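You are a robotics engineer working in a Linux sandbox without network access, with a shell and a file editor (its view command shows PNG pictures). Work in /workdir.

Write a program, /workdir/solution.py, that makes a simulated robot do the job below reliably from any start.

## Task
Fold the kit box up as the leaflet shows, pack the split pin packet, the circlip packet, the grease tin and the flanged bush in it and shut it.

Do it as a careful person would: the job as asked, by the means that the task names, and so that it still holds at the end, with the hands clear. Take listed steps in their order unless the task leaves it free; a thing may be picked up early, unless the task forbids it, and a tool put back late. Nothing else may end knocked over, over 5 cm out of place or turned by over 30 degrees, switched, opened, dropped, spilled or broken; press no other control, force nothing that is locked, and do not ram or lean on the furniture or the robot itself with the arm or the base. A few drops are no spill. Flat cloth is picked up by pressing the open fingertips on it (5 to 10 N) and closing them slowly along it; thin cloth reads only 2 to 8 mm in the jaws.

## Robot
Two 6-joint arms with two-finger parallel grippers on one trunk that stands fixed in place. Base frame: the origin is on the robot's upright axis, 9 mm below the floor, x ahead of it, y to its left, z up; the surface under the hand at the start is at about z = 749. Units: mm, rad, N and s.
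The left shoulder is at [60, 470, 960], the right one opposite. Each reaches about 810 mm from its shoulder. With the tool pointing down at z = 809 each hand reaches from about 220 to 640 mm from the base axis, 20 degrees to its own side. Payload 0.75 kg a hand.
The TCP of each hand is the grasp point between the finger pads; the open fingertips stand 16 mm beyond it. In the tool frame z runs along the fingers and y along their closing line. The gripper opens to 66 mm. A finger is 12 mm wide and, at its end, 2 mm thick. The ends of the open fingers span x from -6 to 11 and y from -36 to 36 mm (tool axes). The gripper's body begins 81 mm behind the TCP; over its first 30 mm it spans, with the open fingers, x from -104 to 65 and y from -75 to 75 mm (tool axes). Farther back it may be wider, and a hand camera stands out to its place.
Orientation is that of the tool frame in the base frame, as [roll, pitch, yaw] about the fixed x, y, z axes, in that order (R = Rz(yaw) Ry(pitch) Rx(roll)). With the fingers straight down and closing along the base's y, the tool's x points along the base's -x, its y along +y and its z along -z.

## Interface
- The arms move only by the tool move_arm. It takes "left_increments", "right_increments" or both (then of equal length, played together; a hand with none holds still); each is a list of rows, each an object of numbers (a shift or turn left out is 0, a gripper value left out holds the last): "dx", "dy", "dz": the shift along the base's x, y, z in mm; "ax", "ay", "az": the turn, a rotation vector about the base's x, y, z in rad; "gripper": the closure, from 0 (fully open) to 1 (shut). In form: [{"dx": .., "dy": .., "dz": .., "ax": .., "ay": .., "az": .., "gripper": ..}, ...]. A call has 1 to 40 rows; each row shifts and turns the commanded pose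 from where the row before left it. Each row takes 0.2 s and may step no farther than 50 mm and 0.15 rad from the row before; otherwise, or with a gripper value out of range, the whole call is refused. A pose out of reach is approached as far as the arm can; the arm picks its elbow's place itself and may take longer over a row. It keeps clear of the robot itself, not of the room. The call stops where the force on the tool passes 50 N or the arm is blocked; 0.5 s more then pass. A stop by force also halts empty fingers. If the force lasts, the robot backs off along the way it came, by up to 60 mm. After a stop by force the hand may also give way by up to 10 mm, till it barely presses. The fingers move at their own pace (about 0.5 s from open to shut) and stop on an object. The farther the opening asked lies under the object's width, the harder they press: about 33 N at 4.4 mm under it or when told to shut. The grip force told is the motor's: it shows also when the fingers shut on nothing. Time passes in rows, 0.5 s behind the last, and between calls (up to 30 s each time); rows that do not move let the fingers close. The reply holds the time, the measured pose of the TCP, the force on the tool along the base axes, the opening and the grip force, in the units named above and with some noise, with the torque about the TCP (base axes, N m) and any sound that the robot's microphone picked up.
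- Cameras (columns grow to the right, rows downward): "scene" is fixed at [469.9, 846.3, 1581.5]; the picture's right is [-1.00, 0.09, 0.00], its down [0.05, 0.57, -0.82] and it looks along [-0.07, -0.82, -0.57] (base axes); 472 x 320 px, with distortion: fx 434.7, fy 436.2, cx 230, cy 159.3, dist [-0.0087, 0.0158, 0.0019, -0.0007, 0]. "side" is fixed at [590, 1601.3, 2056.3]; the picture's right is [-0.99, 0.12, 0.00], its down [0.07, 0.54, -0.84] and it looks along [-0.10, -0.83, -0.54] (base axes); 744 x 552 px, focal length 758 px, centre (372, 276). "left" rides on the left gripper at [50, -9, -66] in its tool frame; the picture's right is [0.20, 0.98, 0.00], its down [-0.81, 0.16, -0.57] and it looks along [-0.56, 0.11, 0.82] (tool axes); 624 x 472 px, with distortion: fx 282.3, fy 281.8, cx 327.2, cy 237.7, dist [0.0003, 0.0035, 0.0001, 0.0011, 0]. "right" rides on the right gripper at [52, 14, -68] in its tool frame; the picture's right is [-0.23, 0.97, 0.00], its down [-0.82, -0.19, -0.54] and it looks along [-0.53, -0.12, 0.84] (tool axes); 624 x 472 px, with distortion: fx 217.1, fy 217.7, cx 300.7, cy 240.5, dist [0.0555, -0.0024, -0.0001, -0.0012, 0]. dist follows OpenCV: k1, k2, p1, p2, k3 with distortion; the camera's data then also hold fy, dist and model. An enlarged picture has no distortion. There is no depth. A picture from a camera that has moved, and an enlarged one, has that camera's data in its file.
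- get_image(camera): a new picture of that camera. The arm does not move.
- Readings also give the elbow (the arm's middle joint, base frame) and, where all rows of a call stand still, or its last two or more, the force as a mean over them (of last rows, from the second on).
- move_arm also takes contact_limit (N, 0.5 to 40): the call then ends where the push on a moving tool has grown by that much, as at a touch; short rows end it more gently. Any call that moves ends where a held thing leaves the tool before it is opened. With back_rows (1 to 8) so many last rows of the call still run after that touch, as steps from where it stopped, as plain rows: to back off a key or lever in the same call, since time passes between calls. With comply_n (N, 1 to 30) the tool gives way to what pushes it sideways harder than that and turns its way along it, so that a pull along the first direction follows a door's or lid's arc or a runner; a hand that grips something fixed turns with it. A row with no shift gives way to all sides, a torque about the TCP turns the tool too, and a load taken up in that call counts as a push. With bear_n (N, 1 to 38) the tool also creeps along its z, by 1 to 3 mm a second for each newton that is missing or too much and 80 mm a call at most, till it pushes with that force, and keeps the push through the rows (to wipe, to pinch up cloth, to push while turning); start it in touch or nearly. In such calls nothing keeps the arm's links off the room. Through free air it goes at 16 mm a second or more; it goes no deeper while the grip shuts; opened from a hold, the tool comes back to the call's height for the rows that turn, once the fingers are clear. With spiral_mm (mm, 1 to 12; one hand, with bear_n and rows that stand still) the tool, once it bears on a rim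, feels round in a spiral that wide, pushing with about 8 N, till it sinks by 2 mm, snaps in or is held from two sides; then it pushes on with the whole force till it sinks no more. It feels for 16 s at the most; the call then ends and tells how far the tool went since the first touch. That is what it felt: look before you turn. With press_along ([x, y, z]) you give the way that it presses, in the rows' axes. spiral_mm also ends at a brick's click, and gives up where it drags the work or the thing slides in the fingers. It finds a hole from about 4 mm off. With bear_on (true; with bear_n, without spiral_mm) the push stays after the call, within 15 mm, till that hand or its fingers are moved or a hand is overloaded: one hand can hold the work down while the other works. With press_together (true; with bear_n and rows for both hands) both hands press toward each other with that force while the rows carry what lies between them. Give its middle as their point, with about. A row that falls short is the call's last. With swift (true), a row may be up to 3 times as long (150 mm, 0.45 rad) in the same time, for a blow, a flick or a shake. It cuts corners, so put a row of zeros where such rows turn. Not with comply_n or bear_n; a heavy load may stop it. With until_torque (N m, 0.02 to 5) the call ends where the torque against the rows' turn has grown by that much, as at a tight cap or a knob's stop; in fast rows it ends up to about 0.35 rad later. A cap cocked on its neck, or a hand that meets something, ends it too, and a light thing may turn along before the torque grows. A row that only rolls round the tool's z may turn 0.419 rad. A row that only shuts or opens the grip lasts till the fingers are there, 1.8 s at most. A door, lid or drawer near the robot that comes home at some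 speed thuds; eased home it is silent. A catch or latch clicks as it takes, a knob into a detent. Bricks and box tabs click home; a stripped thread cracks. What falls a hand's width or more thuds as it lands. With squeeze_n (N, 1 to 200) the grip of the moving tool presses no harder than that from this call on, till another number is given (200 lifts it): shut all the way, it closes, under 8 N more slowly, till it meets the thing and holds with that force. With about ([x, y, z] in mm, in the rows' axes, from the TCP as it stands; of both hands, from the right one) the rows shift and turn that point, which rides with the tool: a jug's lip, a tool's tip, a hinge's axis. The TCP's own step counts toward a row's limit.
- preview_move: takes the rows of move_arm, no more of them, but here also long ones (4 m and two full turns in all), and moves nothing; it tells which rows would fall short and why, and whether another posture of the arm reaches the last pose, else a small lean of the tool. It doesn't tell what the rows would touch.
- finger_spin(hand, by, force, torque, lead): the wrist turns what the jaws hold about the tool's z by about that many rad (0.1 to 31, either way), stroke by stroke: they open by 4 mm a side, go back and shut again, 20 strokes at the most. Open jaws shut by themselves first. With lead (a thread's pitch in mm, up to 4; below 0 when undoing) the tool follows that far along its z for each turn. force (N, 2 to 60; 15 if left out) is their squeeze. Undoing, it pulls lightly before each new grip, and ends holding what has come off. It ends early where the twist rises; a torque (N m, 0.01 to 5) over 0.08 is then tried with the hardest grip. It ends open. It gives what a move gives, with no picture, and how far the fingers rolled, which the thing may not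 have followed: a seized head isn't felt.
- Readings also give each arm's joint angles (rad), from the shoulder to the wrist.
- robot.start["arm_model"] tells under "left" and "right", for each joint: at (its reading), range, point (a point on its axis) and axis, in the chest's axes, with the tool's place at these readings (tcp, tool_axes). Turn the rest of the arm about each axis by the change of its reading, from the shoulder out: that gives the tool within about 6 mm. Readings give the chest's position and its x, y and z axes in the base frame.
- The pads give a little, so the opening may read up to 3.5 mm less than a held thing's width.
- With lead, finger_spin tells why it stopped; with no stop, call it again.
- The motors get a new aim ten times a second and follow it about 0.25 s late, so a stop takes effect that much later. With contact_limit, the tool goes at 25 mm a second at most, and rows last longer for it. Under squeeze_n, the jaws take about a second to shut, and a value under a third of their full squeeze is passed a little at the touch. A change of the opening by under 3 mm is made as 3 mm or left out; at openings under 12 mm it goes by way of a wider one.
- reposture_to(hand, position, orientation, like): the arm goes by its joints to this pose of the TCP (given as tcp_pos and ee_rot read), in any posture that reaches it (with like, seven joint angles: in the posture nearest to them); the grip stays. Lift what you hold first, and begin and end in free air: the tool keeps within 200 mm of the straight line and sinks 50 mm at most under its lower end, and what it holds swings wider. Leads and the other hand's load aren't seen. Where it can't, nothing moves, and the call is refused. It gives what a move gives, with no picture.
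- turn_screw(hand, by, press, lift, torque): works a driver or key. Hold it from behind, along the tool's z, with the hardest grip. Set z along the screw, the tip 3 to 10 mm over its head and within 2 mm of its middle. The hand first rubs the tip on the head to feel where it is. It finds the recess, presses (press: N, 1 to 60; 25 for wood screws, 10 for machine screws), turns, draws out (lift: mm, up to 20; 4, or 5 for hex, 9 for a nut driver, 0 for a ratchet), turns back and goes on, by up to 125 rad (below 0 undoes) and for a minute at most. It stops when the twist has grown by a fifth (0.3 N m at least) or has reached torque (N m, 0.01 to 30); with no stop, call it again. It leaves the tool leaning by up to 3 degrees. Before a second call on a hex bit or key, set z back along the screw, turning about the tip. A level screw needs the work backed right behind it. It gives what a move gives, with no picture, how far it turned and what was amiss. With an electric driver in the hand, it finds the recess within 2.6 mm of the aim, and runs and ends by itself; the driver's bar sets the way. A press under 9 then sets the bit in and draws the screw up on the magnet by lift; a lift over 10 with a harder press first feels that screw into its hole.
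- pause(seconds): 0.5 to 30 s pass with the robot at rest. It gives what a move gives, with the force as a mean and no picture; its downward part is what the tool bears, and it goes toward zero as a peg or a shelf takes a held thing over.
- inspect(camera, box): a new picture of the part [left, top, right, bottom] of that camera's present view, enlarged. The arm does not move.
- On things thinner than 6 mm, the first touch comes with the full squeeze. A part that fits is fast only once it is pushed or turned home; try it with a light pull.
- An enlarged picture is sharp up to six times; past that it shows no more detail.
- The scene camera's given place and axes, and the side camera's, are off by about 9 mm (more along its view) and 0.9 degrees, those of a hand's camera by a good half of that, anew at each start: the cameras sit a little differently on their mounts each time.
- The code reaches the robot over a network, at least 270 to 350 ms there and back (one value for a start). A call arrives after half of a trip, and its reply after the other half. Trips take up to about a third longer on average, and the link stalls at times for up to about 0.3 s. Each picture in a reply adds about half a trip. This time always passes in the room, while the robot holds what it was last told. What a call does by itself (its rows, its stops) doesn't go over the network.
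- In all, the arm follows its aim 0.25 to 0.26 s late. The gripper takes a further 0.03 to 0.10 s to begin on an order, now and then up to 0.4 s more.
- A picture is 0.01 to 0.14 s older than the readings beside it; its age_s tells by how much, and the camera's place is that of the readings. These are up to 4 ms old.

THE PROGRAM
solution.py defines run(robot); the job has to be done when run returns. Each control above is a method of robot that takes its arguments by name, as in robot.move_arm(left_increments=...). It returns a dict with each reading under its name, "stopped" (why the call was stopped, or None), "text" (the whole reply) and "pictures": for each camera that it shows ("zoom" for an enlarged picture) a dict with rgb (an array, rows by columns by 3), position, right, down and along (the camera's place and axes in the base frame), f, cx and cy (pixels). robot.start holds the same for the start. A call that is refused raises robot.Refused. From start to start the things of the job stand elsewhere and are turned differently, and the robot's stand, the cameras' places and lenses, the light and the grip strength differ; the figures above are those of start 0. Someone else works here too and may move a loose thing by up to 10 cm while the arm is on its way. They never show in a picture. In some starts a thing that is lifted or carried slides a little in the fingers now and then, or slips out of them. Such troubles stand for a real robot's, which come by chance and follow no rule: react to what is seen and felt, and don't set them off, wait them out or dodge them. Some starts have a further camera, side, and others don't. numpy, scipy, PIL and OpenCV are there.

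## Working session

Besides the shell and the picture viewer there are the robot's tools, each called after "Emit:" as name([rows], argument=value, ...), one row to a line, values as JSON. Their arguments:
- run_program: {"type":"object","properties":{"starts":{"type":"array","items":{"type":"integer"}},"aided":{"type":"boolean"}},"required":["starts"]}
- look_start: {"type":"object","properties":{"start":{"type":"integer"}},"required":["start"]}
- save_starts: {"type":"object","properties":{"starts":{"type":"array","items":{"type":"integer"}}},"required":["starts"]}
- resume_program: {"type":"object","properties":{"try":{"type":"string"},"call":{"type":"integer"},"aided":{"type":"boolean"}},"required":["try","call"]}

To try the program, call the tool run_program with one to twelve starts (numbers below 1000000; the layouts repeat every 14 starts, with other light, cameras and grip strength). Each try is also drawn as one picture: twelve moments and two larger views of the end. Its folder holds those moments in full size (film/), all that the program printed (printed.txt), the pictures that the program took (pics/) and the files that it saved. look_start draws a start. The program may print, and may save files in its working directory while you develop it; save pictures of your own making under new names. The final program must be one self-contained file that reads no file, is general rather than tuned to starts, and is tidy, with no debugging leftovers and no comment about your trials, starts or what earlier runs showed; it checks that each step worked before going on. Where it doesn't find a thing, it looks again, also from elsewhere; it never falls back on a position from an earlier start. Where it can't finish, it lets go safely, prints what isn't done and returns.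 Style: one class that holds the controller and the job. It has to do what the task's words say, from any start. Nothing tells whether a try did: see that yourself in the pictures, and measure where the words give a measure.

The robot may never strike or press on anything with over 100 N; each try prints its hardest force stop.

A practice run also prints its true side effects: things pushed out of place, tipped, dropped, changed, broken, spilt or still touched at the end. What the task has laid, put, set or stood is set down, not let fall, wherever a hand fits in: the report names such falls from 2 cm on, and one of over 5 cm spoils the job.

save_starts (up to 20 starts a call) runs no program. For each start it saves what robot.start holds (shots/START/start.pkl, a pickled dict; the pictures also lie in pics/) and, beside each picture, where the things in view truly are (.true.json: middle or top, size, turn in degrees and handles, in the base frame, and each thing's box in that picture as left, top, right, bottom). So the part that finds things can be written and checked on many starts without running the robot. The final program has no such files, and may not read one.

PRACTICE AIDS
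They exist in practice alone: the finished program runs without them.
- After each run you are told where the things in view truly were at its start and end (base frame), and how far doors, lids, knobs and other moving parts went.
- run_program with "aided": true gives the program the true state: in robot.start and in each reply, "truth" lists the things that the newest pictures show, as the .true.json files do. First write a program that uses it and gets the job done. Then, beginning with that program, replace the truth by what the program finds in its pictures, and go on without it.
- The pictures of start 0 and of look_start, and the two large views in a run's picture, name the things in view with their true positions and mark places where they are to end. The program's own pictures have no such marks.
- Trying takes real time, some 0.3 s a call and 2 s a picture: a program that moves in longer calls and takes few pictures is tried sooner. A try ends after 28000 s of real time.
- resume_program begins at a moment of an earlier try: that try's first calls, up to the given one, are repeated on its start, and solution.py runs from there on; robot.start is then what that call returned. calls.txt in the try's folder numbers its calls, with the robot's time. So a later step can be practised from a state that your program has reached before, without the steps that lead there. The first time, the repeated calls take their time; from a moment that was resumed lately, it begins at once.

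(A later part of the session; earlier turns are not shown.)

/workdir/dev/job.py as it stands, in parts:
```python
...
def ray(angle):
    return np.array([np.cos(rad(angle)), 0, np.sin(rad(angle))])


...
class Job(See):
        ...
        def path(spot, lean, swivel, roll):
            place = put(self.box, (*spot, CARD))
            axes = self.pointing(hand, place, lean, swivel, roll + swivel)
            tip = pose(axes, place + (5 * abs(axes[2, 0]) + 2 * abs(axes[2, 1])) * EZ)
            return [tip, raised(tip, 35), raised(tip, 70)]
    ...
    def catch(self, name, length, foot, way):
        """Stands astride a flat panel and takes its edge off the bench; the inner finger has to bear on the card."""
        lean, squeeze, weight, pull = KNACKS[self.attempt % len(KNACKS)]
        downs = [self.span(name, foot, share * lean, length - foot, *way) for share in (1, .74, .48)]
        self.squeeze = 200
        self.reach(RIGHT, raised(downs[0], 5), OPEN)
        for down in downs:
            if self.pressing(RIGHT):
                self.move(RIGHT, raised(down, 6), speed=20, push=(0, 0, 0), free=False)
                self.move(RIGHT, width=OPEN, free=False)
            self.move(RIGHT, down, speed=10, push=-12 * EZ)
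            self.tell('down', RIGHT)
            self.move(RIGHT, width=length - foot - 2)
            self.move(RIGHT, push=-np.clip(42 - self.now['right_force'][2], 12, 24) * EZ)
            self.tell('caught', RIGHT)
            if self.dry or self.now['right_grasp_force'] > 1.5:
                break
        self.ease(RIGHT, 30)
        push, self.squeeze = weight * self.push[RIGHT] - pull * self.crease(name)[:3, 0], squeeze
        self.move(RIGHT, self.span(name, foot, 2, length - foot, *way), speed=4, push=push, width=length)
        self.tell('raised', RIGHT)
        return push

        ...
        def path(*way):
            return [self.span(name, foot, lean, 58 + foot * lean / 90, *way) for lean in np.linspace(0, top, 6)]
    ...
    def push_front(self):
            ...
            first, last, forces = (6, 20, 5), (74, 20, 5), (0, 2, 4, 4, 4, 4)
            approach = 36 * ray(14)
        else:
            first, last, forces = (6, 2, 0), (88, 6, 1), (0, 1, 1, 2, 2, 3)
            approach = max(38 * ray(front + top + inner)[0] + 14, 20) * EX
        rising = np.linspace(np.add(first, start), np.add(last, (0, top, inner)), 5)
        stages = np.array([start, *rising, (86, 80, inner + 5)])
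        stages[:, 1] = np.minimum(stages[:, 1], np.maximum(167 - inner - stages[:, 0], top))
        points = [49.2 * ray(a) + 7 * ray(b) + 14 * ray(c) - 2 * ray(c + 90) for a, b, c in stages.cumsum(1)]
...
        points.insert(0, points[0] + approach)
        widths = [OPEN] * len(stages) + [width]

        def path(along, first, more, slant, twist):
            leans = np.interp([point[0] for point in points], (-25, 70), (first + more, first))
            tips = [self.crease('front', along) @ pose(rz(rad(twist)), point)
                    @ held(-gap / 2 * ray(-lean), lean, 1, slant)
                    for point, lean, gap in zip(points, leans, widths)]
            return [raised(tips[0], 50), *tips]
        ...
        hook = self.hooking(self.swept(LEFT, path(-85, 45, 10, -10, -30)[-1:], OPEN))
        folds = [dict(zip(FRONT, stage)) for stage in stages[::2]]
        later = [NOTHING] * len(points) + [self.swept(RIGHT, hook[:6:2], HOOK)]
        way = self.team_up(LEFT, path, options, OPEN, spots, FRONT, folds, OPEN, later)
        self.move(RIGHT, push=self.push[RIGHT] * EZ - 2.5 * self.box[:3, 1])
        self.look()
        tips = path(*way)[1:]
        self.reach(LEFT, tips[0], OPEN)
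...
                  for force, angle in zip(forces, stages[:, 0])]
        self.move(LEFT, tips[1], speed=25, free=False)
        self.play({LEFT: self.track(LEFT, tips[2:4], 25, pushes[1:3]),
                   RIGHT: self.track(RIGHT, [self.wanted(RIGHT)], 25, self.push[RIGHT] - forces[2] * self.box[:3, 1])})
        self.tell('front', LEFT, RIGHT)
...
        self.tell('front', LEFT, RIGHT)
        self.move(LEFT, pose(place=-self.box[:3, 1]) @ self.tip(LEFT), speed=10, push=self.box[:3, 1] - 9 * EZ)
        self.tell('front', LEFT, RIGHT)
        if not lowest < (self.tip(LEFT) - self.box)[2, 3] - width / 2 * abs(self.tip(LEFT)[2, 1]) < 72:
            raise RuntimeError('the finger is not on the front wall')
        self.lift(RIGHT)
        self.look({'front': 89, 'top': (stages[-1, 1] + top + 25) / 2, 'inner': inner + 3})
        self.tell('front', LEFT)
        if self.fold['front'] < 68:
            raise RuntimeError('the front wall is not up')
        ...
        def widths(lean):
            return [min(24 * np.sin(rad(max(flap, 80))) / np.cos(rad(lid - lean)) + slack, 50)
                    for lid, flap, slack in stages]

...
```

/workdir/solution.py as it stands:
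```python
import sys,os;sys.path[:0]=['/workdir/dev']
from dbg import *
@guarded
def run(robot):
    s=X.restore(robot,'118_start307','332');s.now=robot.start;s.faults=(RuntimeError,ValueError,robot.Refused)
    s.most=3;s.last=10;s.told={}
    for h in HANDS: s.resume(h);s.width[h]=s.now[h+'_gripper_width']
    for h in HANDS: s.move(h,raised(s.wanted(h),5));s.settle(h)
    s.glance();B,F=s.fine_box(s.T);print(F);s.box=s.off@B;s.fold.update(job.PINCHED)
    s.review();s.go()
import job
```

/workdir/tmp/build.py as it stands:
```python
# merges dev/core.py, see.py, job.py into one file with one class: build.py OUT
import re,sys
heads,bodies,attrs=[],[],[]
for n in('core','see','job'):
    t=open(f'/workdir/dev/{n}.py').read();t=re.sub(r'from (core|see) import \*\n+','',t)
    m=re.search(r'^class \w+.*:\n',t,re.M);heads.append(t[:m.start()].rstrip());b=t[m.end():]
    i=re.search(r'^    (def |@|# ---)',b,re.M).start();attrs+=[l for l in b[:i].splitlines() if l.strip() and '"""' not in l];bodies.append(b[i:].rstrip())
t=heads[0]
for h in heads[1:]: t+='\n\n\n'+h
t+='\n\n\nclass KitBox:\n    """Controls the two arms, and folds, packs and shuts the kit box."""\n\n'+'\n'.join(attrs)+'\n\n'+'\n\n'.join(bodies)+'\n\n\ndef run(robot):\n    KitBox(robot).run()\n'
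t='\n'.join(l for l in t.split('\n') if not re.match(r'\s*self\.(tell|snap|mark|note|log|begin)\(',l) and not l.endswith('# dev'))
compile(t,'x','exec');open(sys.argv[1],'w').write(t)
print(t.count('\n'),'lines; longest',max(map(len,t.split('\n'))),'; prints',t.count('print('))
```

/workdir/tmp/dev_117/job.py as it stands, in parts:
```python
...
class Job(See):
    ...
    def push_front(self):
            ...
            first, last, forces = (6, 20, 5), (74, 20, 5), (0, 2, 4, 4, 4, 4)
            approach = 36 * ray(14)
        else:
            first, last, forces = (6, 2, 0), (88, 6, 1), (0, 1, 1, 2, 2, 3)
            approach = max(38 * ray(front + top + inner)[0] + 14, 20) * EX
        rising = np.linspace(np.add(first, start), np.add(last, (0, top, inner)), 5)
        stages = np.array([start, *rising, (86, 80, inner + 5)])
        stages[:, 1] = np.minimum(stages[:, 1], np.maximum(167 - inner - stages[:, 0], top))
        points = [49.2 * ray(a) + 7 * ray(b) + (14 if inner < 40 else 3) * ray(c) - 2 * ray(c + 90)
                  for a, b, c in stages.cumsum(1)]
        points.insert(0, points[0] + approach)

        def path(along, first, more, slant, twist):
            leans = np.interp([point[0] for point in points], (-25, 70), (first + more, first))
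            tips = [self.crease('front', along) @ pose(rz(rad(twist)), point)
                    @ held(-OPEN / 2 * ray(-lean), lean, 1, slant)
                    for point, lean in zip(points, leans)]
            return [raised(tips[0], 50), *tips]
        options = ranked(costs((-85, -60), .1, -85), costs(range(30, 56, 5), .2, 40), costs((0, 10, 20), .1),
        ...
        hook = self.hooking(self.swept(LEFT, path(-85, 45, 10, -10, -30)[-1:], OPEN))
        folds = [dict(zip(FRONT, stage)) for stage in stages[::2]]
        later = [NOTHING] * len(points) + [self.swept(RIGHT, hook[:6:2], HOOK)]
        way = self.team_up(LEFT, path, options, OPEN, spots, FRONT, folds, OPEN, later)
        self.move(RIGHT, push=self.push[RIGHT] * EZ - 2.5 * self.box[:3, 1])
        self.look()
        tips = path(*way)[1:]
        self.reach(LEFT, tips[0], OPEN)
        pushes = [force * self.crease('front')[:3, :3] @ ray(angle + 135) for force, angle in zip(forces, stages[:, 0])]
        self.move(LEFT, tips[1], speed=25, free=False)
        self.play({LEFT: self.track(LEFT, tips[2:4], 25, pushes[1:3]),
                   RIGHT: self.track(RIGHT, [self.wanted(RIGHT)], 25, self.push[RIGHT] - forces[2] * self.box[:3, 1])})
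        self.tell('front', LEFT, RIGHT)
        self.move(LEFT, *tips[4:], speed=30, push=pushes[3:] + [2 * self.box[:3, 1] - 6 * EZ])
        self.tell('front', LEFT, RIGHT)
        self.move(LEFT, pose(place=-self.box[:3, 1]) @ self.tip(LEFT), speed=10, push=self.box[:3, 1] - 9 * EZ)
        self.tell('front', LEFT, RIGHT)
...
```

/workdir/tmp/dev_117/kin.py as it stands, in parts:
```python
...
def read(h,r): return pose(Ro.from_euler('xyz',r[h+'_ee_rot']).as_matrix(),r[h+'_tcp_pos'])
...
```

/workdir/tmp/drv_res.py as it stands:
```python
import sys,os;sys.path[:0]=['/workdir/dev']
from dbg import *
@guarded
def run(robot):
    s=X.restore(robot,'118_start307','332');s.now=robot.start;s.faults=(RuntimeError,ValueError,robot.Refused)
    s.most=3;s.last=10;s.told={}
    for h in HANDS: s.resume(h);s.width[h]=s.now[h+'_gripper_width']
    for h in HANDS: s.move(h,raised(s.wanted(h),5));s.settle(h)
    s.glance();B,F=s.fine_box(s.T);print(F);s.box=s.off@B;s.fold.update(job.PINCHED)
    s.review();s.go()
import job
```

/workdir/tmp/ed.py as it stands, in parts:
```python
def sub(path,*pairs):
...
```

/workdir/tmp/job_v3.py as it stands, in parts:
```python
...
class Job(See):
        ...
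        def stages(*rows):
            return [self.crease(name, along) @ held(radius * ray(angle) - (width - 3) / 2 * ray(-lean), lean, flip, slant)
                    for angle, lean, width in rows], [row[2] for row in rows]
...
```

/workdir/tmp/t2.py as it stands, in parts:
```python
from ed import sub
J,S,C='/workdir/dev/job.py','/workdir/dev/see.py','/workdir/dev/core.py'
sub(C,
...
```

Emit:
resume_program(try="117_start307", call=449, aided=true)

```text
start 307: the program ran to its end; ended at 1289 s after 140 calls; force stops 0; side effects: none; picture: runs/122_start307/film.png
truly, at the start (base frame, mm): kit box middle [362.0, -285.0, 732.0], turned -101.0 degrees; split pin packet middle [444.0, 26.0, 744.0], turned -66.0 degrees; kit box inside top [364.0, -285.0, 733.0], turned -101.0 degrees; circlip packet middle [462.0, -73.0, 743.0], turned 149.0 degrees; grease tin middle [371.0, 33.0, 743.0], turned -152.0 degrees; flanged bush middle [349.0, -57.0, 743.0], turned -143.0 degrees; service kit tray middle [405.0, -4.0, 737.0], turned -95.0 degrees; kit box back wall middle [457.0, -304.0, 732.0], turned to -0.0 degrees (shut 90.0, open 0.0); kit box right side middle [337.0, -408.0, 732.0], turned to 0.0 degrees (shut 90.0, open 0.0); kit box front wall middle [268.0, -265.0, 732.0], turned to -0.0 degrees (shut 90.0, open 0.0); kit box right back ear middle [431.0, -427.0, 732.0], turned to 0.0 degrees (shut 90.0, open 0.0); kit box left side middle [387.0, -161.0, 732.0], turned to 0.0 degrees (shut 90.0, open 0.0); kit box wall top middle [241.0, -260.0, 732.0], turned to -0.0 degrees (shut 90.0, open 0.0); kit box left back ear middle [481.0, -180.0, 732.0], turned to 0.0 degrees (shut 90.0, open 0.0); kit box lid middle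 [546.0, -322.0, 732.0], turned to 0.0 degrees (shut 90.0, open 0.0); kit box right front ear middle [242.0, -389.0, 732.0], turned to -0.0 degrees (shut 90.0, open 0.0)
truly, at the end (base frame, mm): kit box middle [401.0, -224.0, 732.0], turned -90.0 degrees; split pin packet middle [444.0, 26.0, 744.0], turned -66.0 degrees; kit box inside top [402.0, -224.0, 733.0], turned -90.0 degrees; circlip packet middle [462.0, -73.0, 743.0], turned 149.0 degrees; grease tin middle [371.0, 33.0, 743.0], turned -152.0 degrees; flanged bush middle [349.0, -57.0, 743.0], turned -143.0 degrees; kit box wall top middle [332.0, -224.0, 781.0], turned to 90.3 degrees (shut 90.0, open 0.0); kit box inner wall middle [336.0, -224.0, 757.0], turned to 88.9 degrees (shut 90.0, open 0.0); kit box front wall middle [329.0, -224.0, 756.0], turned to 89.4 degrees (shut 90.0, open 0.0); kit box right side middle [401.0, -326.0, 756.0], turned to 89.9 degrees (shut 90.0, open 0.0); kit box left front ear middle [332.0, -152.0, 756.0], turned to 89.6 degrees (shut 90.0, open 0.0); kit box left side middle [400.0, -122.0, 756.0], turned to 89.3 degrees (shut 90.0, open 0.0); kit box right back ear middle [474.0, -299.0, 756.0], turned to 78.8 degrees (shut 90.0, open 0.0); kit box left back ear middle [474.0, -149.0, 756.0], turned to 79.2 degrees (shut 90.0, open 0.0); kit box back wall middle [497.0, -224.0, 732.0], turned to -0.1 degrees (shut 90.0, open 0.0); service kit tray middle [405.0, -4.0, 737.0], turned -95.0 degrees
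truly, parts that move: kit box back wall turns from 90 (shut) to 0 (open) degrees: -0 at the start, -0.3 to 1.8 on the way, -0.1 at the end; kit box right side turns from 90 (shut) to 0 (open) degrees: 0 at the start, 0 to 90.1 on the way, 89.9 at the end; kit box front wall turns from 90 (shut) to 0 (open) degrees: -0 at the start, -0 to 90.5 on the way, 89.4 at the end; kit box right back ear turns from 90 (shut) to 0 (open) degrees: 0 at the start, 0 to 78.9 on the way, 78.8 at the end; kit box left side turns from 90 (shut) to 0 (open) degrees: 0 at the start, 0 to 90.1 on the way, 89.3 at the end; kit box wall top turns from 90 (shut) to 0 (open) degrees: -0 at the start, -0 to 90.4 on the way, 90.3 at the end; kit box left back ear turns from 90 (shut) to 0 (open) degrees: 0 at the start, 0 to 79.2 on the way, 79.2 at the end; kit box lid turns from 90 (shut) to 0 (open) degrees: 0 at the start, 0 to 0 on the way, -0 at the end
{'inner': 71.3, ('back ear', 1): 78.9, ('side', 1): 87.8, 'top': 40.0, ('back ear', -1): 79.2, ('side', -1): 88.2, 'front': 51.9, 'back': -0.0, ('front ear', -1lock the front wall: the finger is not on the front wall
ERROR SystemError('enough') [('run', 10), ('go', 129), ('work', 1422), ('begin', 127)]
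```

```bash
cd /workdir; cp tmp/sol_117.py solution.py; d=$(ls -d runs/*_start307 | tail -1); echo $d; cat $d/full.txt | cut -c1-230 | head -70
```

```text
runs/122_start307
{'inner': 71.3, ('back ear', 1): 78.9, ('side', 1): 87.8, 'top': 40.0, ('back ear', -1): 79.2, ('side', -1): 88.2, 'front': 51.9, 'back': -0.0, ('front ear', -1): 86.0, 'lid': 0.0}
[348] look 0.61 BAD inner 121/71 BAD Lfe 96/86: box[-1 0 0] y-0 t0 Lbe=79 Lfe=86 Ls=88 Rbe=79 Rs=88 front=52 inner=71 top=40
   choose r (0, 0) 18
[358] review BAD inner 78/71 BAD Lfe 96/86: box[0 0 0] y0 t0 Rfe=86
STEP 9 lock the front wall t=1048 call 358
  short -0.0
  short -0.0
   choose r (-1, 55, 0, 0) 18
   choose l (-85, 30, 0, -10, -30) 6
   choose r ((20, 40), 0, -60, 0) 18
   choose l (-85, 30, 0, -30, -15) 7
   choose r ((20, 10), 0, -30, 0) 16
   choose l (-60, 30, 0, -30, -15) 9
   choose r ((20, 40), 15, 90, 180) 18
[368] look 0.57 BAD inner 78/71 BAD Lfe 96/86: box[0 0 0] y-0 t0
[373] front: box[0 0 0] y-0 t0 front=67 | l [-56.2 -59.7 48.5] e[-3.6 4.6 -1.5] F[-4 -4 1] w66 g0 | r [22.9 39.4 3.6] e[ 2.2 -0.6 -0.7] F[ 2 0 33] w66 g0
[374] front: box[0 0 0] y-0 t0 Lfe=89 Rfe=89 front=81 inner=85 top=42 | l [-70.3 -58.4 28.2] e[-13. 5.8 -17.2] F[ 2 -2 2] w42 g3 | r [22.9 39.4 3.6] e[ 2.3 -0.5 -0.7] F[ 2 2 28] w66 g0
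[375] front: box[0 0 0] y-0 t0 front=88 inner=113 top=40 | l [-72.5 -61.9 22.8] e[-2.2 -2.5 -5.4] F[ 7 0 11] w28 g9 | r [22.7 39.4 3.6] e[ 2. -0.6 -0.7] F[ 3 1 31] w66 g0
lock the front wall: the finger is not on the front wall
[385] look 0.59 BAD Lfe 96/86 BAD inner 78/71: box[1 0 0] y-0 t0 Lfe=86 Rfe=86 front=52 inner=71
   choose r (0, 0) 18
[401] review BAD Lfe 96/86: box[0 0 0] y-0 t0
STEP 9 lock the front wall t=1148 call 401
  short -0.0
  short 0.0
   choose r (-1, 55, 0, 0) 18
   choose l (-85, 30, 0, -30, -15) 7
   choose r ((20, 10), 0, -30, 0) 16
   choose l (-60, 30, 0, -30, -15) 9
   choose r ((20, 40), 15, 90, 180) 18
[411] look 0.53 BAD Lfe 96/86: box[0 0 0] y-0 t0
[418] front: box[0 0 0] y-0 t0 front=67 | l [-58.9 -57.8 45.6] e[-6.3 6.8 -4.3] F[-5 -3 1] w66 g0 | r [22.4 39.3 3.6] e[ 1.6 -0.7 -0.7] F[ 2 1 34] w66 g0
[419] front: box[0 0 0] y-0 t0 Rfe=88 front=72 inner=82 top=36 | l [-69.1 -56.2 32.4] e[-11.8 7.9 -13. ] F[11 4 1] w54 g9 | r [22.3 39.3 3.6] e[ 1.4 -0.8 -0.7] F[ 1 1 35] w66 g0
[420] front: box[0 0 0] y-0 t0 Lfe=89 Rs=90 front=74 inner=91 top=32 | l [-73.4 -55.2 27.5] e[-4.3 2. -4.9] F[8 3 9] w51 g9 | r [22.2 39.3 3.6] e[ 1.3 -0.8 -0.7] F[ 1 1 33] w66 g0
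[426] look 0.59 BAD Lfe 96/89 BAD inner 80/92 BAD top 44/32: box[ 0 -1 0] y-0 t0
[426] front: box[ 0 -1 0] y-0 t0 | l [-73.8 -55.3 26.8] e[-5.4 2.1 -5.6] F[ 5 2 10] w51 g7
   choose r (-1, 55, 0, 0) 18
[432] hook: box[-2 -1 0] y-0 t0 Ls=90 front=77 inner=94 | r [ 57.4 -63.1 44.5] e[ 2.4 -2.9 -2.1] F[ 1 -2 0] w56 g0 | l [-75.7 -54.5 23.9] e[-7.3 3. -8.5] F[4 1 9] w50 g8
[433] hook: box[-5 5 0] y3 t0 inner=99 top=28 | r [ 58.5 -54.1 41. ] e[ 3.5 -3.7 -3.4] F[ 0 -3 1] w40 g1
[437] look 0.67 BAD inner 21/100 BAD top 67/28: box[0 0 0] y0 t0 front=80
  short 11.5
[438] hook: box[-4 5 0] y2 t0 front=83 inner=104 | r [ 60.7 -50.6 40.2] e[ 5.7 -0.2 -4.2] F[ 3 -4 -1] w40 g1
[442] look 0.64 BAD inner 25/104 BAD top 71/30: box[0 1 0] y0 t0 top=30
  short 8.7
[443] hook: box[-3 4 0] y2 t0 Ls=86 front=89 inner=103 top=49 | r [ 56.6 -53.6 14.7] e[1.6 2.6 0.2] F[ 1 -3 1] w36 g2
[446] hook: box[-4 8 2] y1 t2 back=2 front=90 inner=121 top=59 | r [ 54.8 -60.4 18.2] e[-0.2 6.1 3.7] F[-1 5 3] w9 g32
[447] hook: box[-3 3 0] y0 t0 Ls=88 back=-0 | r [ 54.7 -65.2 13.5] e[-0.3 -0.7 0. ] F[-1 2 0] w8 g28
[450] look 0.69 BAD inner 111/120 BAD top 75/59: box[-1 -1 0] y-0 t0
   choose l ((-70, -63.5, 54), 50, 20, 90) 11
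[456] ridge: box[ 0 -1 0] y-0 t0 inner=119 top=61 | l [-60.8 -52.8 50.2] e[-1.7 0.3 -1.1] F[-4 -1 12] w0 g19 | r [ 56.7 -69. 13.3] e[ 0.1 -0.7 -0.2] F[-1 3 -4] w9 g9
[458] ridge: box[ 0 -1 0] y-0 t0 inner=114 top=66 | l [-61. -52.9 49.8] e[-1.9 0.3 -1.5] F[-1 2 22] w0 g18 | r [ 56.7 -69.1 13. ] e[ 0.1 -0.8 -0.5] F[ 0 0 -2] w9 g7
[460] ridge: box[ 0 -1 0] y-0 t0 inner=110 top=70 | l [-61.1 -52.7 49.3] e[-2. 0.4 -2. ] F[ 0 0 27] w0 g19 | r [ 56.8 -69.4 12.6] e[ 0.2 -1.1 -0.9] F[-2 3 3] w9 g7
  SOUND 462 heard: click, click
[464] ridge: box[ 0 -2 0] y-0 t0 Lfe=90 inner=90 top=90 | l [-61.4 -52.1 47.1] e[-2.3 1.1 -4.2] F[-1 0 21] w0 g19 | r [ 57.7 -70.8 12.4] e[ 1.1 -2.5 -1.1] F[-1 2 -2] w14 g0
[472] look 0.67 BAD inner 96/89: box[0 1 0] y-0 t0 Ls=89
STEP 10 fold the right wing t=1286 call 472
ERROR SystemError('enough') [('run', 10), ('go', 129), ('work', 1422), ('begin', 127)]
```

```bash
cd /workdir; python - <<'E'
import sys;sys.path.insert(0,'tmp')
from ed import sub
t=open('dev/job.py').read()
if "width, weight, lowest = OPEN, 1, 42" in t:
    sub('dev/job.py',('        width, weight, lowest = OPEN, 1, 42','        points.insert(0, points[0] + approach)'),
'''        width, skew, weight, lowest = OPEN, 135, 6, 42
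        if inner > 40:                      # a curled wall is pushed by its face, till its ridge is between the fingers
            points = [42 * ray(angle) for angle in (*np.linspace(max(front - 12, 5), 87, 6), 87)]
            width, skew, weight, lowest, forces, approach = 24, 90, 0, 8, (0, 1, 2, 3, 3, 3), 25 * EX
''',
'ray(angle + 135) for force, angle in zip(forces, stages[:, 0])]','''ray(angle + skew)
                  for force, angle in zip(forces, stages[:, 0])]''',
'''speed=30, width=widths[4:],
                  push=pushes[3:] + [weight * (2 * self.box[:3, 1] - 6 * EZ)])''','''speed=30, width=widths[4:], push=pushes[3:] + [2 * self.box[:3, 1] - weight * EZ])''',
'''speed=10,
                  push=weight * (self.box[:3, 1] - 9 * EZ))''','''speed=10, push=self.box[:3, 1] - 9 * EZ)''')
E
awk 'length>120' dev/job.py; cp tmp/drv_res.py solution.py
```

```text
        self.note('scan', round(self.share, 2), [(part['frame'][:2, 3].round(), part['sides'].round(), part['round'], part['where']) for part in self.parts])
```

Emit:
resume_program(try="117_start307", call=449, aided=true)

```text
start 307: the program ran to its end; ended at 1180 s after 91 calls; force stops 0; side effects: none; picture: runs/123_start307/film.png
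truly, at the start (base frame, mm): kit box middle [362.0, -285.0, 732.0], turned -101.0 degrees; split pin packet middle [444.0, 26.0, 744.0], turned -66.0 degrees; kit box inside top [364.0, -285.0, 733.0], turned -101.0 degrees; circlip packet middle [462.0, -73.0, 743.0], turned 149.0 degrees; grease tin middle [371.0, 33.0, 743.0], turned -152.0 degrees; flanged bush middle [349.0, -57.0, 743.0], turned -143.0 degrees; service kit tray middle [405.0, -4.0, 737.0], turned -95.0 degrees; kit box back wall middle [457.0, -304.0, 732.0], turned to -0.0 degrees (shut 90.0, open 0.0); kit box right side middle [337.0, -408.0, 732.0], turned to 0.0 degrees (shut 90.0, open 0.0); kit box front wall middle [268.0, -265.0, 732.0], turned to -0.0 degrees (shut 90.0, open 0.0); kit box right back ear middle [431.0, -427.0, 732.0], turned to 0.0 degrees (shut 90.0, open 0.0); kit box left side middle [387.0, -161.0, 732.0], turned to 0.0 degrees (shut 90.0, open 0.0); kit box wall top middle [241.0, -260.0, 732.0], turned to -0.0 degrees (shut 90.0, open 0.0); kit box left back ear middle [481.0, -180.0, 732.0], turned to 0.0 degrees (shut 90.0, open 0.0); kit box lid middle [546.0, -322.0, 732.0], turned to 0.0 degrees (shut 90.0, open 0.0); kit box right front ear middle [242.0, -389.0, 732.0], turned to -0.0 degrees (shut 90.0, open 0.0)
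truly, at the end (base frame, mm): kit box middle [396.0, -232.0, 732.0], turned -95.0 degrees; split pin packet middle [444.0, 26.0, 744.0], turned -66.0 degrees; kit box inside top [398.0, -232.0, 733.0], turned -95.0 degrees; circlip packet middle [462.0, -73.0, 743.0], turned 149.0 degrees; grease tin middle [371.0, 33.0, 743.0], turned -152.0 degrees; flanged bush middle [349.0, -57.0, 743.0], turned -143.0 degrees; kit box wall top middle [328.0, -226.0, 781.0], turned to 82.5 degrees (shut 90.0, open 0.0); kit box inner wall middle [331.0, -226.0, 757.0], turned to 96.6 degrees (shut 90.0, open 0.0); kit box front wall middle [324.0, -226.0, 756.0], turned to 89.5 degrees (shut 90.0, open 0.0); kit box right side middle [388.0, -333.0, 756.0], turned to 88.9 degrees (shut 90.0, open 0.0); kit box left front ear middle [334.0, -154.0, 757.0], turned to 89.6 degrees (shut 90.0, open 0.0); kit box left side middle [404.0, -130.0, 756.0], turned to 88.9 degrees (shut 90.0, open 0.0); kit box right back ear middle [463.0, -312.0, 757.0], turned to 78.8 degrees (shut 90.0, open 0.0); kit box left back ear middle [475.0, -163.0, 757.0], turned to 79.2 degrees (shut 90.0, open 0.0); kit box back wall middle [492.0, -239.0, 732.0], turned to -0.1 degrees (shut 90.0, open 0.0); service kit tray middle [405.0, -4.0, 737.0], turned -95.0 degrees
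truly, parts that move: kit box back wall turns from 90 (shut) to 0 (open) degrees: -0 at the start, -0.7 to 1.8 on the way, -0.1 at the end; kit box right side turns from 90 (shut) to 0 (open) degrees: 0 at the start, 0 to 88.9 on the way, 88.9 at the end; kit box front wall turns from 90 (shut) to 0 (open) degrees: -0 at the start, -0 to 90.5 on the way, 89.5 at the end; kit box right back ear turns from 90 (shut) to 0 (open) degrees: 0 at the start, 0 to 78.9 on the way, 78.8 at the end; kit box left side turns from 90 (shut) to 0 (open) degrees: 0 at the start, 0 to 88.9 on the way, 88.9 at the end; kit box wall top turns from 90 (shut) to 0 (open) degrees: -0 at the start, -0 to 82.5 on the way, 82.5 at the end; kit box left back ear turns from 90 (shut) to 0 (open) degrees: 0 at the start, 0 to 79.2 on the way, 79.2 at the end; kit box lid turns from 90 (shut) to 0 (open) degrees: 0 at the start, 0 to 0 on the way, -0 at the end
{'inner': 71.3, ('back ear', 1): 78.9, ('side', 1): 87.8, 'top': 40.0, ('back ear', -1): 79.2, ('side', -1): 88.2, 'front': 51.9, 'back': -0.0, ('front ear', -1ERROR SystemError('enough') [('run', 10), ('go', 129), ('work', 1421), ('begin', 127)]
```

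```bash
cd /workdir; cp tmp/sol_117.py solution.py; d=$(ls -d runs/*_start307 | tail -1); echo $d; cat $d/full.txt | cut -c1-230 | head -70
```

```text
runs/123_start307
{'inner': 71.3, ('back ear', 1): 78.9, ('side', 1): 87.8, 'top': 40.0, ('back ear', -1): 79.2, ('side', -1): 88.2, 'front': 51.9, 'back': -0.0, ('front ear', -1): 86.0, 'lid': 0.0}
[348] look 0.67 BAD inner 78/71: box[-2 0 0] y-0 t0 Lbe=79 Lfe=86 Ls=88 Rbe=79 Rs=88 front=52 inner=71 top=40
   choose r (0, 0) 18
[362] review BAD inner 79/71 BAD top 34/40: box[-1 0 0] y0 t0 Rfe=86
STEP 9 lock the front wall t=1052 call 362
  short -0.0
  short -0.0
   choose r (-1, 55, 0, 0) 18
   choose l (-85, 30, 0, -30, -15) 7
   choose r ((20, 10), 0, -30, 0) 16
   choose l (-85, 30, 0, -10, -30) 5
   choose r ((20, 40), 0, -60, 0) 18
   choose l (-60, 30, 0, -30, -15) 8
   choose r ((20, 40), 15, 90, 180) 18
[369] look 0.54 BAD inner 79/71 BAD top 32/40: box[1 0 0] y-0 t0
[376] front: box[1 0 0] y-0 t0 front=66 | l [-53.2 -63.4 54.6] e[-0.6 2.4 0.8] F[-3 -4 1] w66 g0 | r [23.4 39.6 3.6] e[ 1.9 -0.6 -0.7] F[ 1 3 32] w66 g0
[377] front: box[1 0 0] y-0 t0 Lfe=89 Rfe=89 front=83 | l [-58.7 -60.9 51.9] e[-1.4 2.8 2.5] F[ 4 1 -2] w44 g1 | r [23.5 39.6 3.6] e[ 2. -0.6 -0.7] F[ 1 4 34] w66 g0
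[378] front: box[1 0 0] y-0 t0 inner=84 top=44 | l [-62.9 -68.1 42.6] e[-4.2 -6.2 -9.3] F[4 0 4] w23 g3 | r [23.4 39.6 3.6] e[ 1.9 -0.6 -0.7] F[ 1 2 35] w66 g0
[384] look 0.56: box[0 0 0] y-0 t0 front=85
[384] front: box[0 0 0] y-0 t0 | l [-64.1 -68.5 42.2] e[-4.9 -6.3 -9.7] F[1 0 4] w23 g2
   choose r (-1, 55, 0, 0) 18
[389] hook: box[0 0 0] y-0 t0 top=46 | r [ 56.3 -62.5 44. ] e[ 1.3 -2.3 -2.6] F[ 1 -2 1] w56 g0 | l [-64.5 -68.4 42. ] e[-5.3 -6.2 -9.9] F[1 0 4] w23 g2
[390] hook: box[-3 4 0] y1 t0 | r [ 58. -51.1 40.8] e[ 3. -0.7 -3.6] F[ 0 -2 0] w41 g0
[394] look 0.65 BAD top 76/47 BAD inner 15/85: box[ 0 -1 0] y1 t0
  short 6.7
[395] hook: box[-1 4 0] y1 t0 front=89 inner=98 top=54 | r [ 56. -54.9 14.3] e[ 1. 1.2 -0.1] F[ 1 -4 3] w35 g2
[398] hook: box[-3 10 2] y1 t2 back=2 inner=119 top=61 | r [ 55.5 -58.7 17.1] e[0.5 7.8 2.6] F[0 4 2] w9 g33
[399] hook: box[-2 4 0] y1 t0 back=-1 | r [ 55. -64.5 12.5] e[-0. -0. -1.] F[-2 2 -2] w8 g29
[402] look 0.67 BAD inner 111/120 BAD top 77/60 BAD Lfe 98/90: box[-1 -1 0] y0 t0
   choose l ((-70, -63.5, 54), 50, 20, 90) 10
[407] ridge: box[-1 -1 0] y0 t0 | l [-61.3 -52. 50.3] e[-1.3 0.3 -1. ] F[-3 0 13] w0 g13 | r [ 56. -69.1 12.5] e[-0. 0.1 -1. ] F[-1 1 -4] w9 g9
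[409] ridge: box[-1 -1 0] y0 t0 | l [-61.6 -51.8 50.1] e[-1.6 0.5 -1.2] F[-1 -1 20] w0 g12 | r [ 56. -69.5 12.3] e[-0. -0.3 -1.2] F[-1 1 -4] w9 g9
[411] ridge: box[-1 -2 0] y0 t0 inner=113 top=67 | l [-62.1 -52.3 49.5] e[-2.1 0. -1.8] F[-1 1 27] w0 g13 | r [ 55.9 -70.1 11.9] e[-0.1 -0.8 -1.6] F[0 2 4] w9 g7
  SOUND 414 heard: click, click
[415] ridge: box[-1 -2 0] y0 t0 inner=97 top=82 | l [-62.3 -52.2 47.7] e[-2.3 0.1 -3.6] F[-1 0 22] w0 g13 | r [ 57.8 -71.9 11. ] e[ 1.7 -2.6 -2.5] F[-1 0 -2] w14 g0
[423] look 0.70 BAD top 66/82: box[0 0 0] y-0 t0
STEP 10 fold the right wing t=1178 call 423
ERROR SystemError('enough') [('run', 10), ('go', 129), ('work', 1421), ('begin', 127)]
```

```bash
cd /workdir; python - <<'E'
import sys;sys.path.insert(0,'tmp')
from ed import sub
t=open('dev/job.py').read()
if "if front >= 20 and inner > 40" not in t:
    sub('dev/job.py','''        points = [49.2 * ray(a) + 7 * ray(b) + 14 * ray(c) - 2 * ray(c + 90) for a, b, c in stages.cumsum(1)]
''','''        points = [49.2 * ray(a) + 7 * ray(b) + (14 if inner < 40 else 3) * ray(c) - 2 * ray(c + 90)
                  for a, b, c in stages.cumsum(1)]
''','''        if inner > 40:                      # a curled''','''        if front >= 20 and inner > 40:      # a curled''')
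E
diff tmp/dev_117/job.py dev/job.py; diff tmp/dev_117/see.py dev/see.py; diff tmp/dev_117/core.py dev/core.py; tail -3 runs/117_start307/calls.txt
```

```text
521a522,525
>         width, skew, weight, lowest = OPEN, 135, 6, 42
>         if front >= 20 and inner > 40:      # a curled wall is pushed by its face, till its ridge is between the fingers
>             points = [42 * ray(angle) for angle in (*np.linspace(max(front - 12, 5), 87, 6), 87)]
>             width, skew, weight, lowest, forces, approach = 24, 90, 0, 8, (0, 1, 2, 3, 3, 3), 25 * EX
522a527
>         widths = [OPEN] * len(stages) + [width]
527,528c532,533
<                     @ held(-OPEN / 2 * ray(-lean), lean, 1, slant)
<                     for point, lean in zip(points, leans)]
---
>                     @ held(-gap / 2 * ray(-lean), lean, 1, slant)
>                     for point, lean, gap in zip(points, leans, widths)]
542c547,548
<         pushes = [force * self.crease('front')[:3, :3] @ ray(angle + 135) for force, angle in zip(forces, stages[:, 0])]
---
>         pushes = [force * self.crease('front')[:3, :3] @ ray(angle + skew)
>                   for force, angle in zip(forces, stages[:, 0])]
547c553
<         self.move(LEFT, *tips[4:], speed=30, push=pushes[3:] + [2 * self.box[:3, 1] - 6 * EZ])
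---
>         self.move(LEFT, *tips[4:], speed=30, width=widths[4:], push=pushes[3:] + [2 * self.box[:3, 1] - weight * EZ])
551c557
<         if not 42 < (self.tip(LEFT) - self.box)[2, 3] - OPEN / 2 * abs(self.tip(LEFT)[2, 1]) < 72:
---
>         if not lowest < (self.tip(LEFT) - self.box)[2, 3] - width / 2 * abs(self.tip(LEFT)[2, 1]) < 72:
619c625,626
<         self.move(LEFT, raised(self.tip(LEFT), 8), speed=8, push=(0, 0, 0), free=False)
---
>         self.move(LEFT, raised(self.tip(LEFT), 8), speed=8, push=(0, 0, 0), width=min(self.width[LEFT] + 22, OPEN),
>                   free=False)
8c8
<                                       (52, 45, 105), (90, 86, 94)),
---
>                                       (25, 36, 72), (52, 40, 72), (52, 45, 105), (90, 86, 94)),
824 1763.8 s move_arm
825 1765.8 s move_arm
826 1767.2 s move_arm
```

```bash
cd /workdir; cp tmp/drv_res.py solution.py
```

```text
(no output)
```

Emit:
resume_program(try="117_start307", call=826, aided=true)

```text
start 307: the program ran to its end; ended at 1969 s after 107 calls; force stops 0; side effects: none; picture: runs/124_start307/film.png
truly, at the start (base frame, mm): kit box middle [362.0, -285.0, 732.0], turned -101.0 degrees; split pin packet middle [444.0, 26.0, 744.0], turned -66.0 degrees; kit box inside top [364.0, -285.0, 733.0], turned -101.0 degrees; circlip packet middle [462.0, -73.0, 743.0], turned 149.0 degrees; grease tin middle [371.0, 33.0, 743.0], turned -152.0 degrees; flanged bush middle [349.0, -57.0, 743.0], turned -143.0 degrees; service kit tray middle [405.0, -4.0, 737.0], turned -95.0 degrees; kit box back wall middle [457.0, -304.0, 732.0], turned to -0.0 degrees (shut 90.0, open 0.0); kit box right side middle [337.0, -408.0, 732.0], turned to 0.0 degrees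 (shut 90.0, open 0.0); kit box front wall middle [268.0, -265.0, 732.0], turned to -0.0 degrees (shut 90.0, open 0.0); kit box right back ear middle [431.0, -427.0, 732.0], turned to 0.0 degrees (shut 90.0, open 0.0); kit box left side middle [387.0, -161.0, 732.0], turned to 0.0 degrees (shut 90.0, open 0.0); kit box wall top middle [241.0, -260.0, 732.0], turned to -0.0 degrees (shut 90.0, open 0.0); kit box left back ear middle [481.0, -180.0, 732.0], turned to 0.0 degrees (shut 90.0, open 0.0); kit box lid middle [546.0, -322.0, 732.0], turned to 0.0 degrees (shut 90.0, open 0.0); kit box right front ear middle [242.0, -389.0, 732.0], turned to -0.0 degrees (shut 90.0, open 0.0)
truly, at the end (base frame, mm): kit box middle [403.0, -242.0, 732.0], turned -99.0 degrees; split pin packet middle [444.0, 26.0, 744.0], turned -66.0 degrees; kit box inside top [404.0, -242.0, 733.0], turned -99.0 degrees; circlip packet middle [462.0, -73.0, 743.0], turned 149.0 degrees; grease tin middle [371.0, 33.0, 743.0], turned -152.0 degrees; flanged bush middle [349.0, -57.0, 743.0], turned -143.0 degrees; kit box wall top middle [335.0, -231.0, 781.0], turned to 83.2 degrees (shut 90.0, open 0.0); kit box right side middle [386.0, -343.0, 756.0], turned to 88.9 degrees (shut 90.0, open 0.0); kit box inner wall middle [339.0, -231.0, 757.0], turned to 95.9 degrees (shut 90.0, open 0.0); kit box front wall middle [332.0, -230.0, 756.0], turned to 89.4 degrees (shut 90.0, open 0.0); kit box left front ear middle [347.0, -159.0, 757.0], turned to 89.6 degrees (shut 90.0, open 0.0); kit box left side middle [419.0, -142.0, 756.0], turned to 88.9 degrees (shut 90.0, open 0.0); kit box right back ear middle [463.0, -328.0, 757.0], turned to 78.7 degrees (shut 90.0, open 0.0); kit box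 left back ear middle [487.0, -180.0, 757.0], turned to 79.0 degrees (shut 90.0, open 0.0); kit box back wall middle [497.0, -258.0, 732.0], turned to -0.1 degrees (shut 90.0, open 0.0); service kit tray middle [405.0, -4.0, 737.0], turned -95.0 degrees
truly, parts that move: kit box back wall turns from 90 (shut) to 0 (open) degrees: -0 at the start, -1.3 to 1.7 on the way, -0.1 at the end; kit box right side turns from 90 (shut) to 0 (open) degrees: 0 at the start, 0 to 91 on the way, 88.9 at the end; kit box front wall turns from 90 (shut) to 0 (open) degrees: -0 at the start, -0 to 90.6 on the way, 89.4 at the end; kit box right back ear turns from 90 (shut) to 0 (open) degrees: 0 at the start, 0 to 78.9 on the way, 78.7 at the end; kit box left side turns from 90 (shut) to 0 (open) degrees: 0 at the start, 0 to 91 on the way, 88.9 at the end; kit box wall top turns from 90 (shut) to 0 (open) degrees: -0 at the start, -0 to 83.2 on the way, 83.2 at the end; kit box left back ear turns from 90 (shut) to 0 (open) degrees: 0 at the start, 0 to 79.2 on the way, 79 at the end; kit box lid turns from 90 (shut) to 0 (open) degrees: 0 at the start, 0 to 0.1 on the way, 0 at the end
{('side', 1): 87.6, ('back ear', 1): 78.7, ('front ear', 1): 79.8, 'inner': 71.1, 'top': 35.4, 'front': 24.4, 'back': -0.0, ('back ear', -1): 79.1, ('front ear'ERROR SystemError('enough') [('run', 10), ('go', 129), ('work', 1422), ('begin', 127)]
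```

```bash
cd /workdir; cp tmp/sol_117.py solution.py; d=$(ls -d runs/*_start307 | tail -1); echo $d; cat $d/full.txt | grep -v choose | cut -c1-230 | head -70
```

```text
runs/124_start307
{('side', 1): 87.6, ('back ear', 1): 78.7, ('front ear', 1): 79.8, 'inner': 71.1, 'top': 35.4, 'front': 24.4, 'back': -0.0, ('back ear', -1): 79.1, ('front ear', -1): 80.0, ('wing', 1): 0.5}
[350] look 0.55 BAD inner 111/71 BAD top 58/35 BAD Lfe 90/80: box[-2 -1 0] y-0 t0 Lbe=79 Lfe=80 Ls=88 Rbe=79 Rfe=80 Rs=88 front=24 inner=71 top=35
[364] review: box[-1 -1 0] y-0 t0
STEP 9 lock the front wall t=1805 call 364
  short 0.0
  short -0.0
   move to [ 398. -248.] -110 [0, (26, 6)]
[368] carried: box[-21 -11 0] y8 t0 Rs=86 | r [80.4 4.7 29.6] e[0.6 0.7 0.2] F[ 2 -1 -1] w2 g20
[373] look 0.68: box[0 0 0] y-0 t0
[381] look 0.62: box[0 0 0] y-0 t0
[386] front: box[0 0 0] y-0 t0 Lfe=82 Ls=83 Rfe=82 Rs=83 front=52 | l [-78.4 -74.6 53.5] e[-0.1 3.1 3.7] F[ 2 0 -3] w66 g1 | r [22.3 22.5 2.5] e[ 2.5 -2.2 -0.5] F[ 5 3 30] w64 g0
[387] front: box[-1 1 0] y-0 t0 Lfe=91 Rfe=91 front=89 inner=69 top=33 | l [-83.3 -62.7 54.6] e[-0.6 2.7 2.8] F[ 5 1 -2] w26 g0 | r [22. 22.7 2.5] e[ 2.1 -2.1 -0.5] F[ 1 4 28] w64 g0
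[388] front: box[0 0 0] y-0 t0 Lfe=88 Rfe=88 front=80 top=35 | l [-84.9 -69.6 46.7] e[-1.5 -5.9 -7.9] F[0 0 3] w23 g1 | r [21.9 22.7 2.5] e[ 2. -2.1 -0.5] F[ 1 4 28] w65 g0
[394] look 0.59 BAD Lfe 79/88 BAD top 60/36: box[0 0 0] y-1 t0
[394] front: box[0 0 0] y-1 t0 | l [-84. -71.2 46.6] e[-1.5 -6. -8. ] F[ 1 -1 3] w23 g1
[398] hook: box[-1 1 0] y-1 t0 inner=74 | r [ 70.1 -62. 45.5] e[ 1.7 -1.7 -1.1] F[ 1 -2 4] w56 g0 | l [-86.5 -68.7 46.5] e[-3.9 -3.6 -8.1] F[0 0 0] w23 g0
[399] hook: box[-1 8 0] y0 t0 Ls=85 Rs=85 front=83 inner=82 top=38 | r [ 71.3 -51.8 41.7] e[ 4.2 -1.2 -2.7] F[ 1 -2 1] w40 g1
[403] look 0.62 BAD inner 35/82 BAD top 82/38 BAD front 104/83: box[-1 0 0] y0 t0
  short 8.9
[404] hook: box[-5 8 0] y4 t0 | r [ 71.9 -46.7 42.8] e[ 4.8 3.9 -1.6] F[ 1 -3 2] w40 g0
[408] look 0.62 BAD Lfe 98/88 BAD inner 15/80 BAD top 100/38 BAD front 105/81: box[-1 0 0] y-0 t0
  short 9.4
[409] hook: box[-3 3 0] y2 t0 Lfe=90 Ls=88 Rs=88 front=90 inner=103 top=52 | r [ 68.7 -56.5 14. ] e[ 0.8 -0.2 -0.4] F[ 3 -2 4] w34 g2
[412] hook: box[-4 6 2] y4 t2 back=2 inner=121 top=58 | r [ 70.9 -58.1 17.5] e[1.5 8.4 3. ] F[0 4 2] w10 g31
[413] hook: box[-8 -7 0] y8 t0 back=-0 | r [ 70.7 -65.2 13. ] e[ 1.7 -0.6 -0.5] F[-2 2 -2] w8 g26
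[416] look 0.68 BAD inner 111/120 BAD top 72/59: box[-1 0 0] y0 t0
[423] ridge: box[-2 0 0] y0 t0 inner=119 top=60 | l [-61.6 -53.1 49.9] e[-2.4 -0. 0.1] F[-3 -3 14] w0 g6 | r [ 68.3 -69. 12.9] e[ 1.7 -1. -0.6] F[-1 2 -6] w9 g8
[425] ridge: box[-2 0 0] y0 t0 | l [-61.9 -52.9 49.8] e[-2.7 0.2 0. ] F[ 1 1 19] w0 g6 | r [ 68.3 -69. 12.8] e[ 1.7 -0.9 -0.7] F[ 0 1 -2] w9 g8
[427] ridge: box[-2 0 0] y0 t0 inner=116 top=64 | l [-62. -53.1 49.6] e[-2.9 0.1 -0.2] F[ 0 0 27] w0 g7 | r [ 68.3 -69.3 12.7] e[ 1.7 -1.3 -0.8] F[-1 3 2] w9 g8
  SOUND 430 heard: click, click
[431] ridge: box[-2 -1 0] y0 t0 inner=96 top=83 | l [-62.7 -53.5 47.5] e[-3.5 -0.4 -2.3] F[-1 0 22] w0 g6 | r [ 68.6 -71.6 12.6] e[ 1.9 -3.6 -0.9] F[ 0 1 -3] w14 g0
[439] look 0.72 BAD top 71/83: box[-1 0 0] y0 t0
STEP 10 fold the right wing t=1967 call 439
ERROR SystemError('enough') [('run', 10), ('go', 129), ('work', 1422), ('begin', 127)]
```

```bash
cd /workdir/tmp; python build.py /workdir/solution.py; cd ..; diff tmp/sol_117.py solution.py; awk 'length>120' solution.py | wc -l; python -c "import ast;t=ast.parse(open('solution.py').read());print([n.name for n in t.body if isinstance(n,ast.ClassDef)])"; cp solution.py tmp/sol_125.py; rm -rf tmp/dev_125; cp -r dev tmp/dev_125; ls runs | sed 's/.*start//' | sort -n | uniq | tail -5
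```

```text
2378 lines; longest 120 ; prints 5
163c163
<                                       (52, 45, 105), (90, 86, 94)),
---
>                                       (25, 36, 72), (52, 40, 72), (52, 45, 105), (90, 86, 94)),
1446a1447,1450
>         width, skew, weight, lowest = OPEN, 135, 6, 42
>         if front >= 20 and inner > 40:      # a curled wall is pushed by its face, till its ridge is between the fingers
>             points = [42 * ray(angle) for angle in (*np.linspace(max(front - 12, 5), 87, 6), 87)]
>             width, skew, weight, lowest, forces, approach = 24, 90, 0, 8, (0, 1, 2, 3, 3, 3), 25 * EX
1447a1452
>         widths = [OPEN] * len(stages) + [width]
1452,1453c1457,1458
<                     @ held(-OPEN / 2 * ray(-lean), lean, 1, slant)
<                     for point, lean in zip(points, leans)]
---
>                     @ held(-gap / 2 * ray(-lean), lean, 1, slant)
>                     for point, lean, gap in zip(points, leans, widths)]
1467c1472,1473
<         pushes = [force * self.crease('front')[:3, :3] @ ray(angle + 135) for force, angle in zip(forces, stages[:, 0])]
---
>         pushes = [force * self.crease('front')[:3, :3] @ ray(angle + skew)
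>                   for force, angle in zip(forces, stages[:, 0])]
1471c1477
<         self.move(LEFT, *tips[4:], speed=30, push=pushes[3:] + [2 * self.box[:3, 1] - 6 * EZ])
---
>         self.move(LEFT, *tips[4:], speed=30, width=widths[4:], push=pushes[3:] + [2 * self.box[:3, 1] - weight * EZ])
1473c1479
<         if not 42 < (self.tip(LEFT) - self.box)[2, 3] - OPEN / 2 * abs(self.tip(LEFT)[2, 1]) < 72:
---
>         if not lowest < (self.tip(LEFT) - self.box)[2, 3] - width / 2 * abs(self.tip(LEFT)[2, 1]) < 72:
1535c1541,1542
<         self.move(LEFT, raised(self.tip(LEFT), 8), speed=8, push=(0, 0, 0), free=False)
---
>         self.move(LEFT, raised(self.tip(LEFT), 8), speed=8, push=(0, 0, 0), width=min(self.width[LEFT] + 22, OPEN),
>                   free=False)
0
['KitBox']
313
314
315
316
317
```

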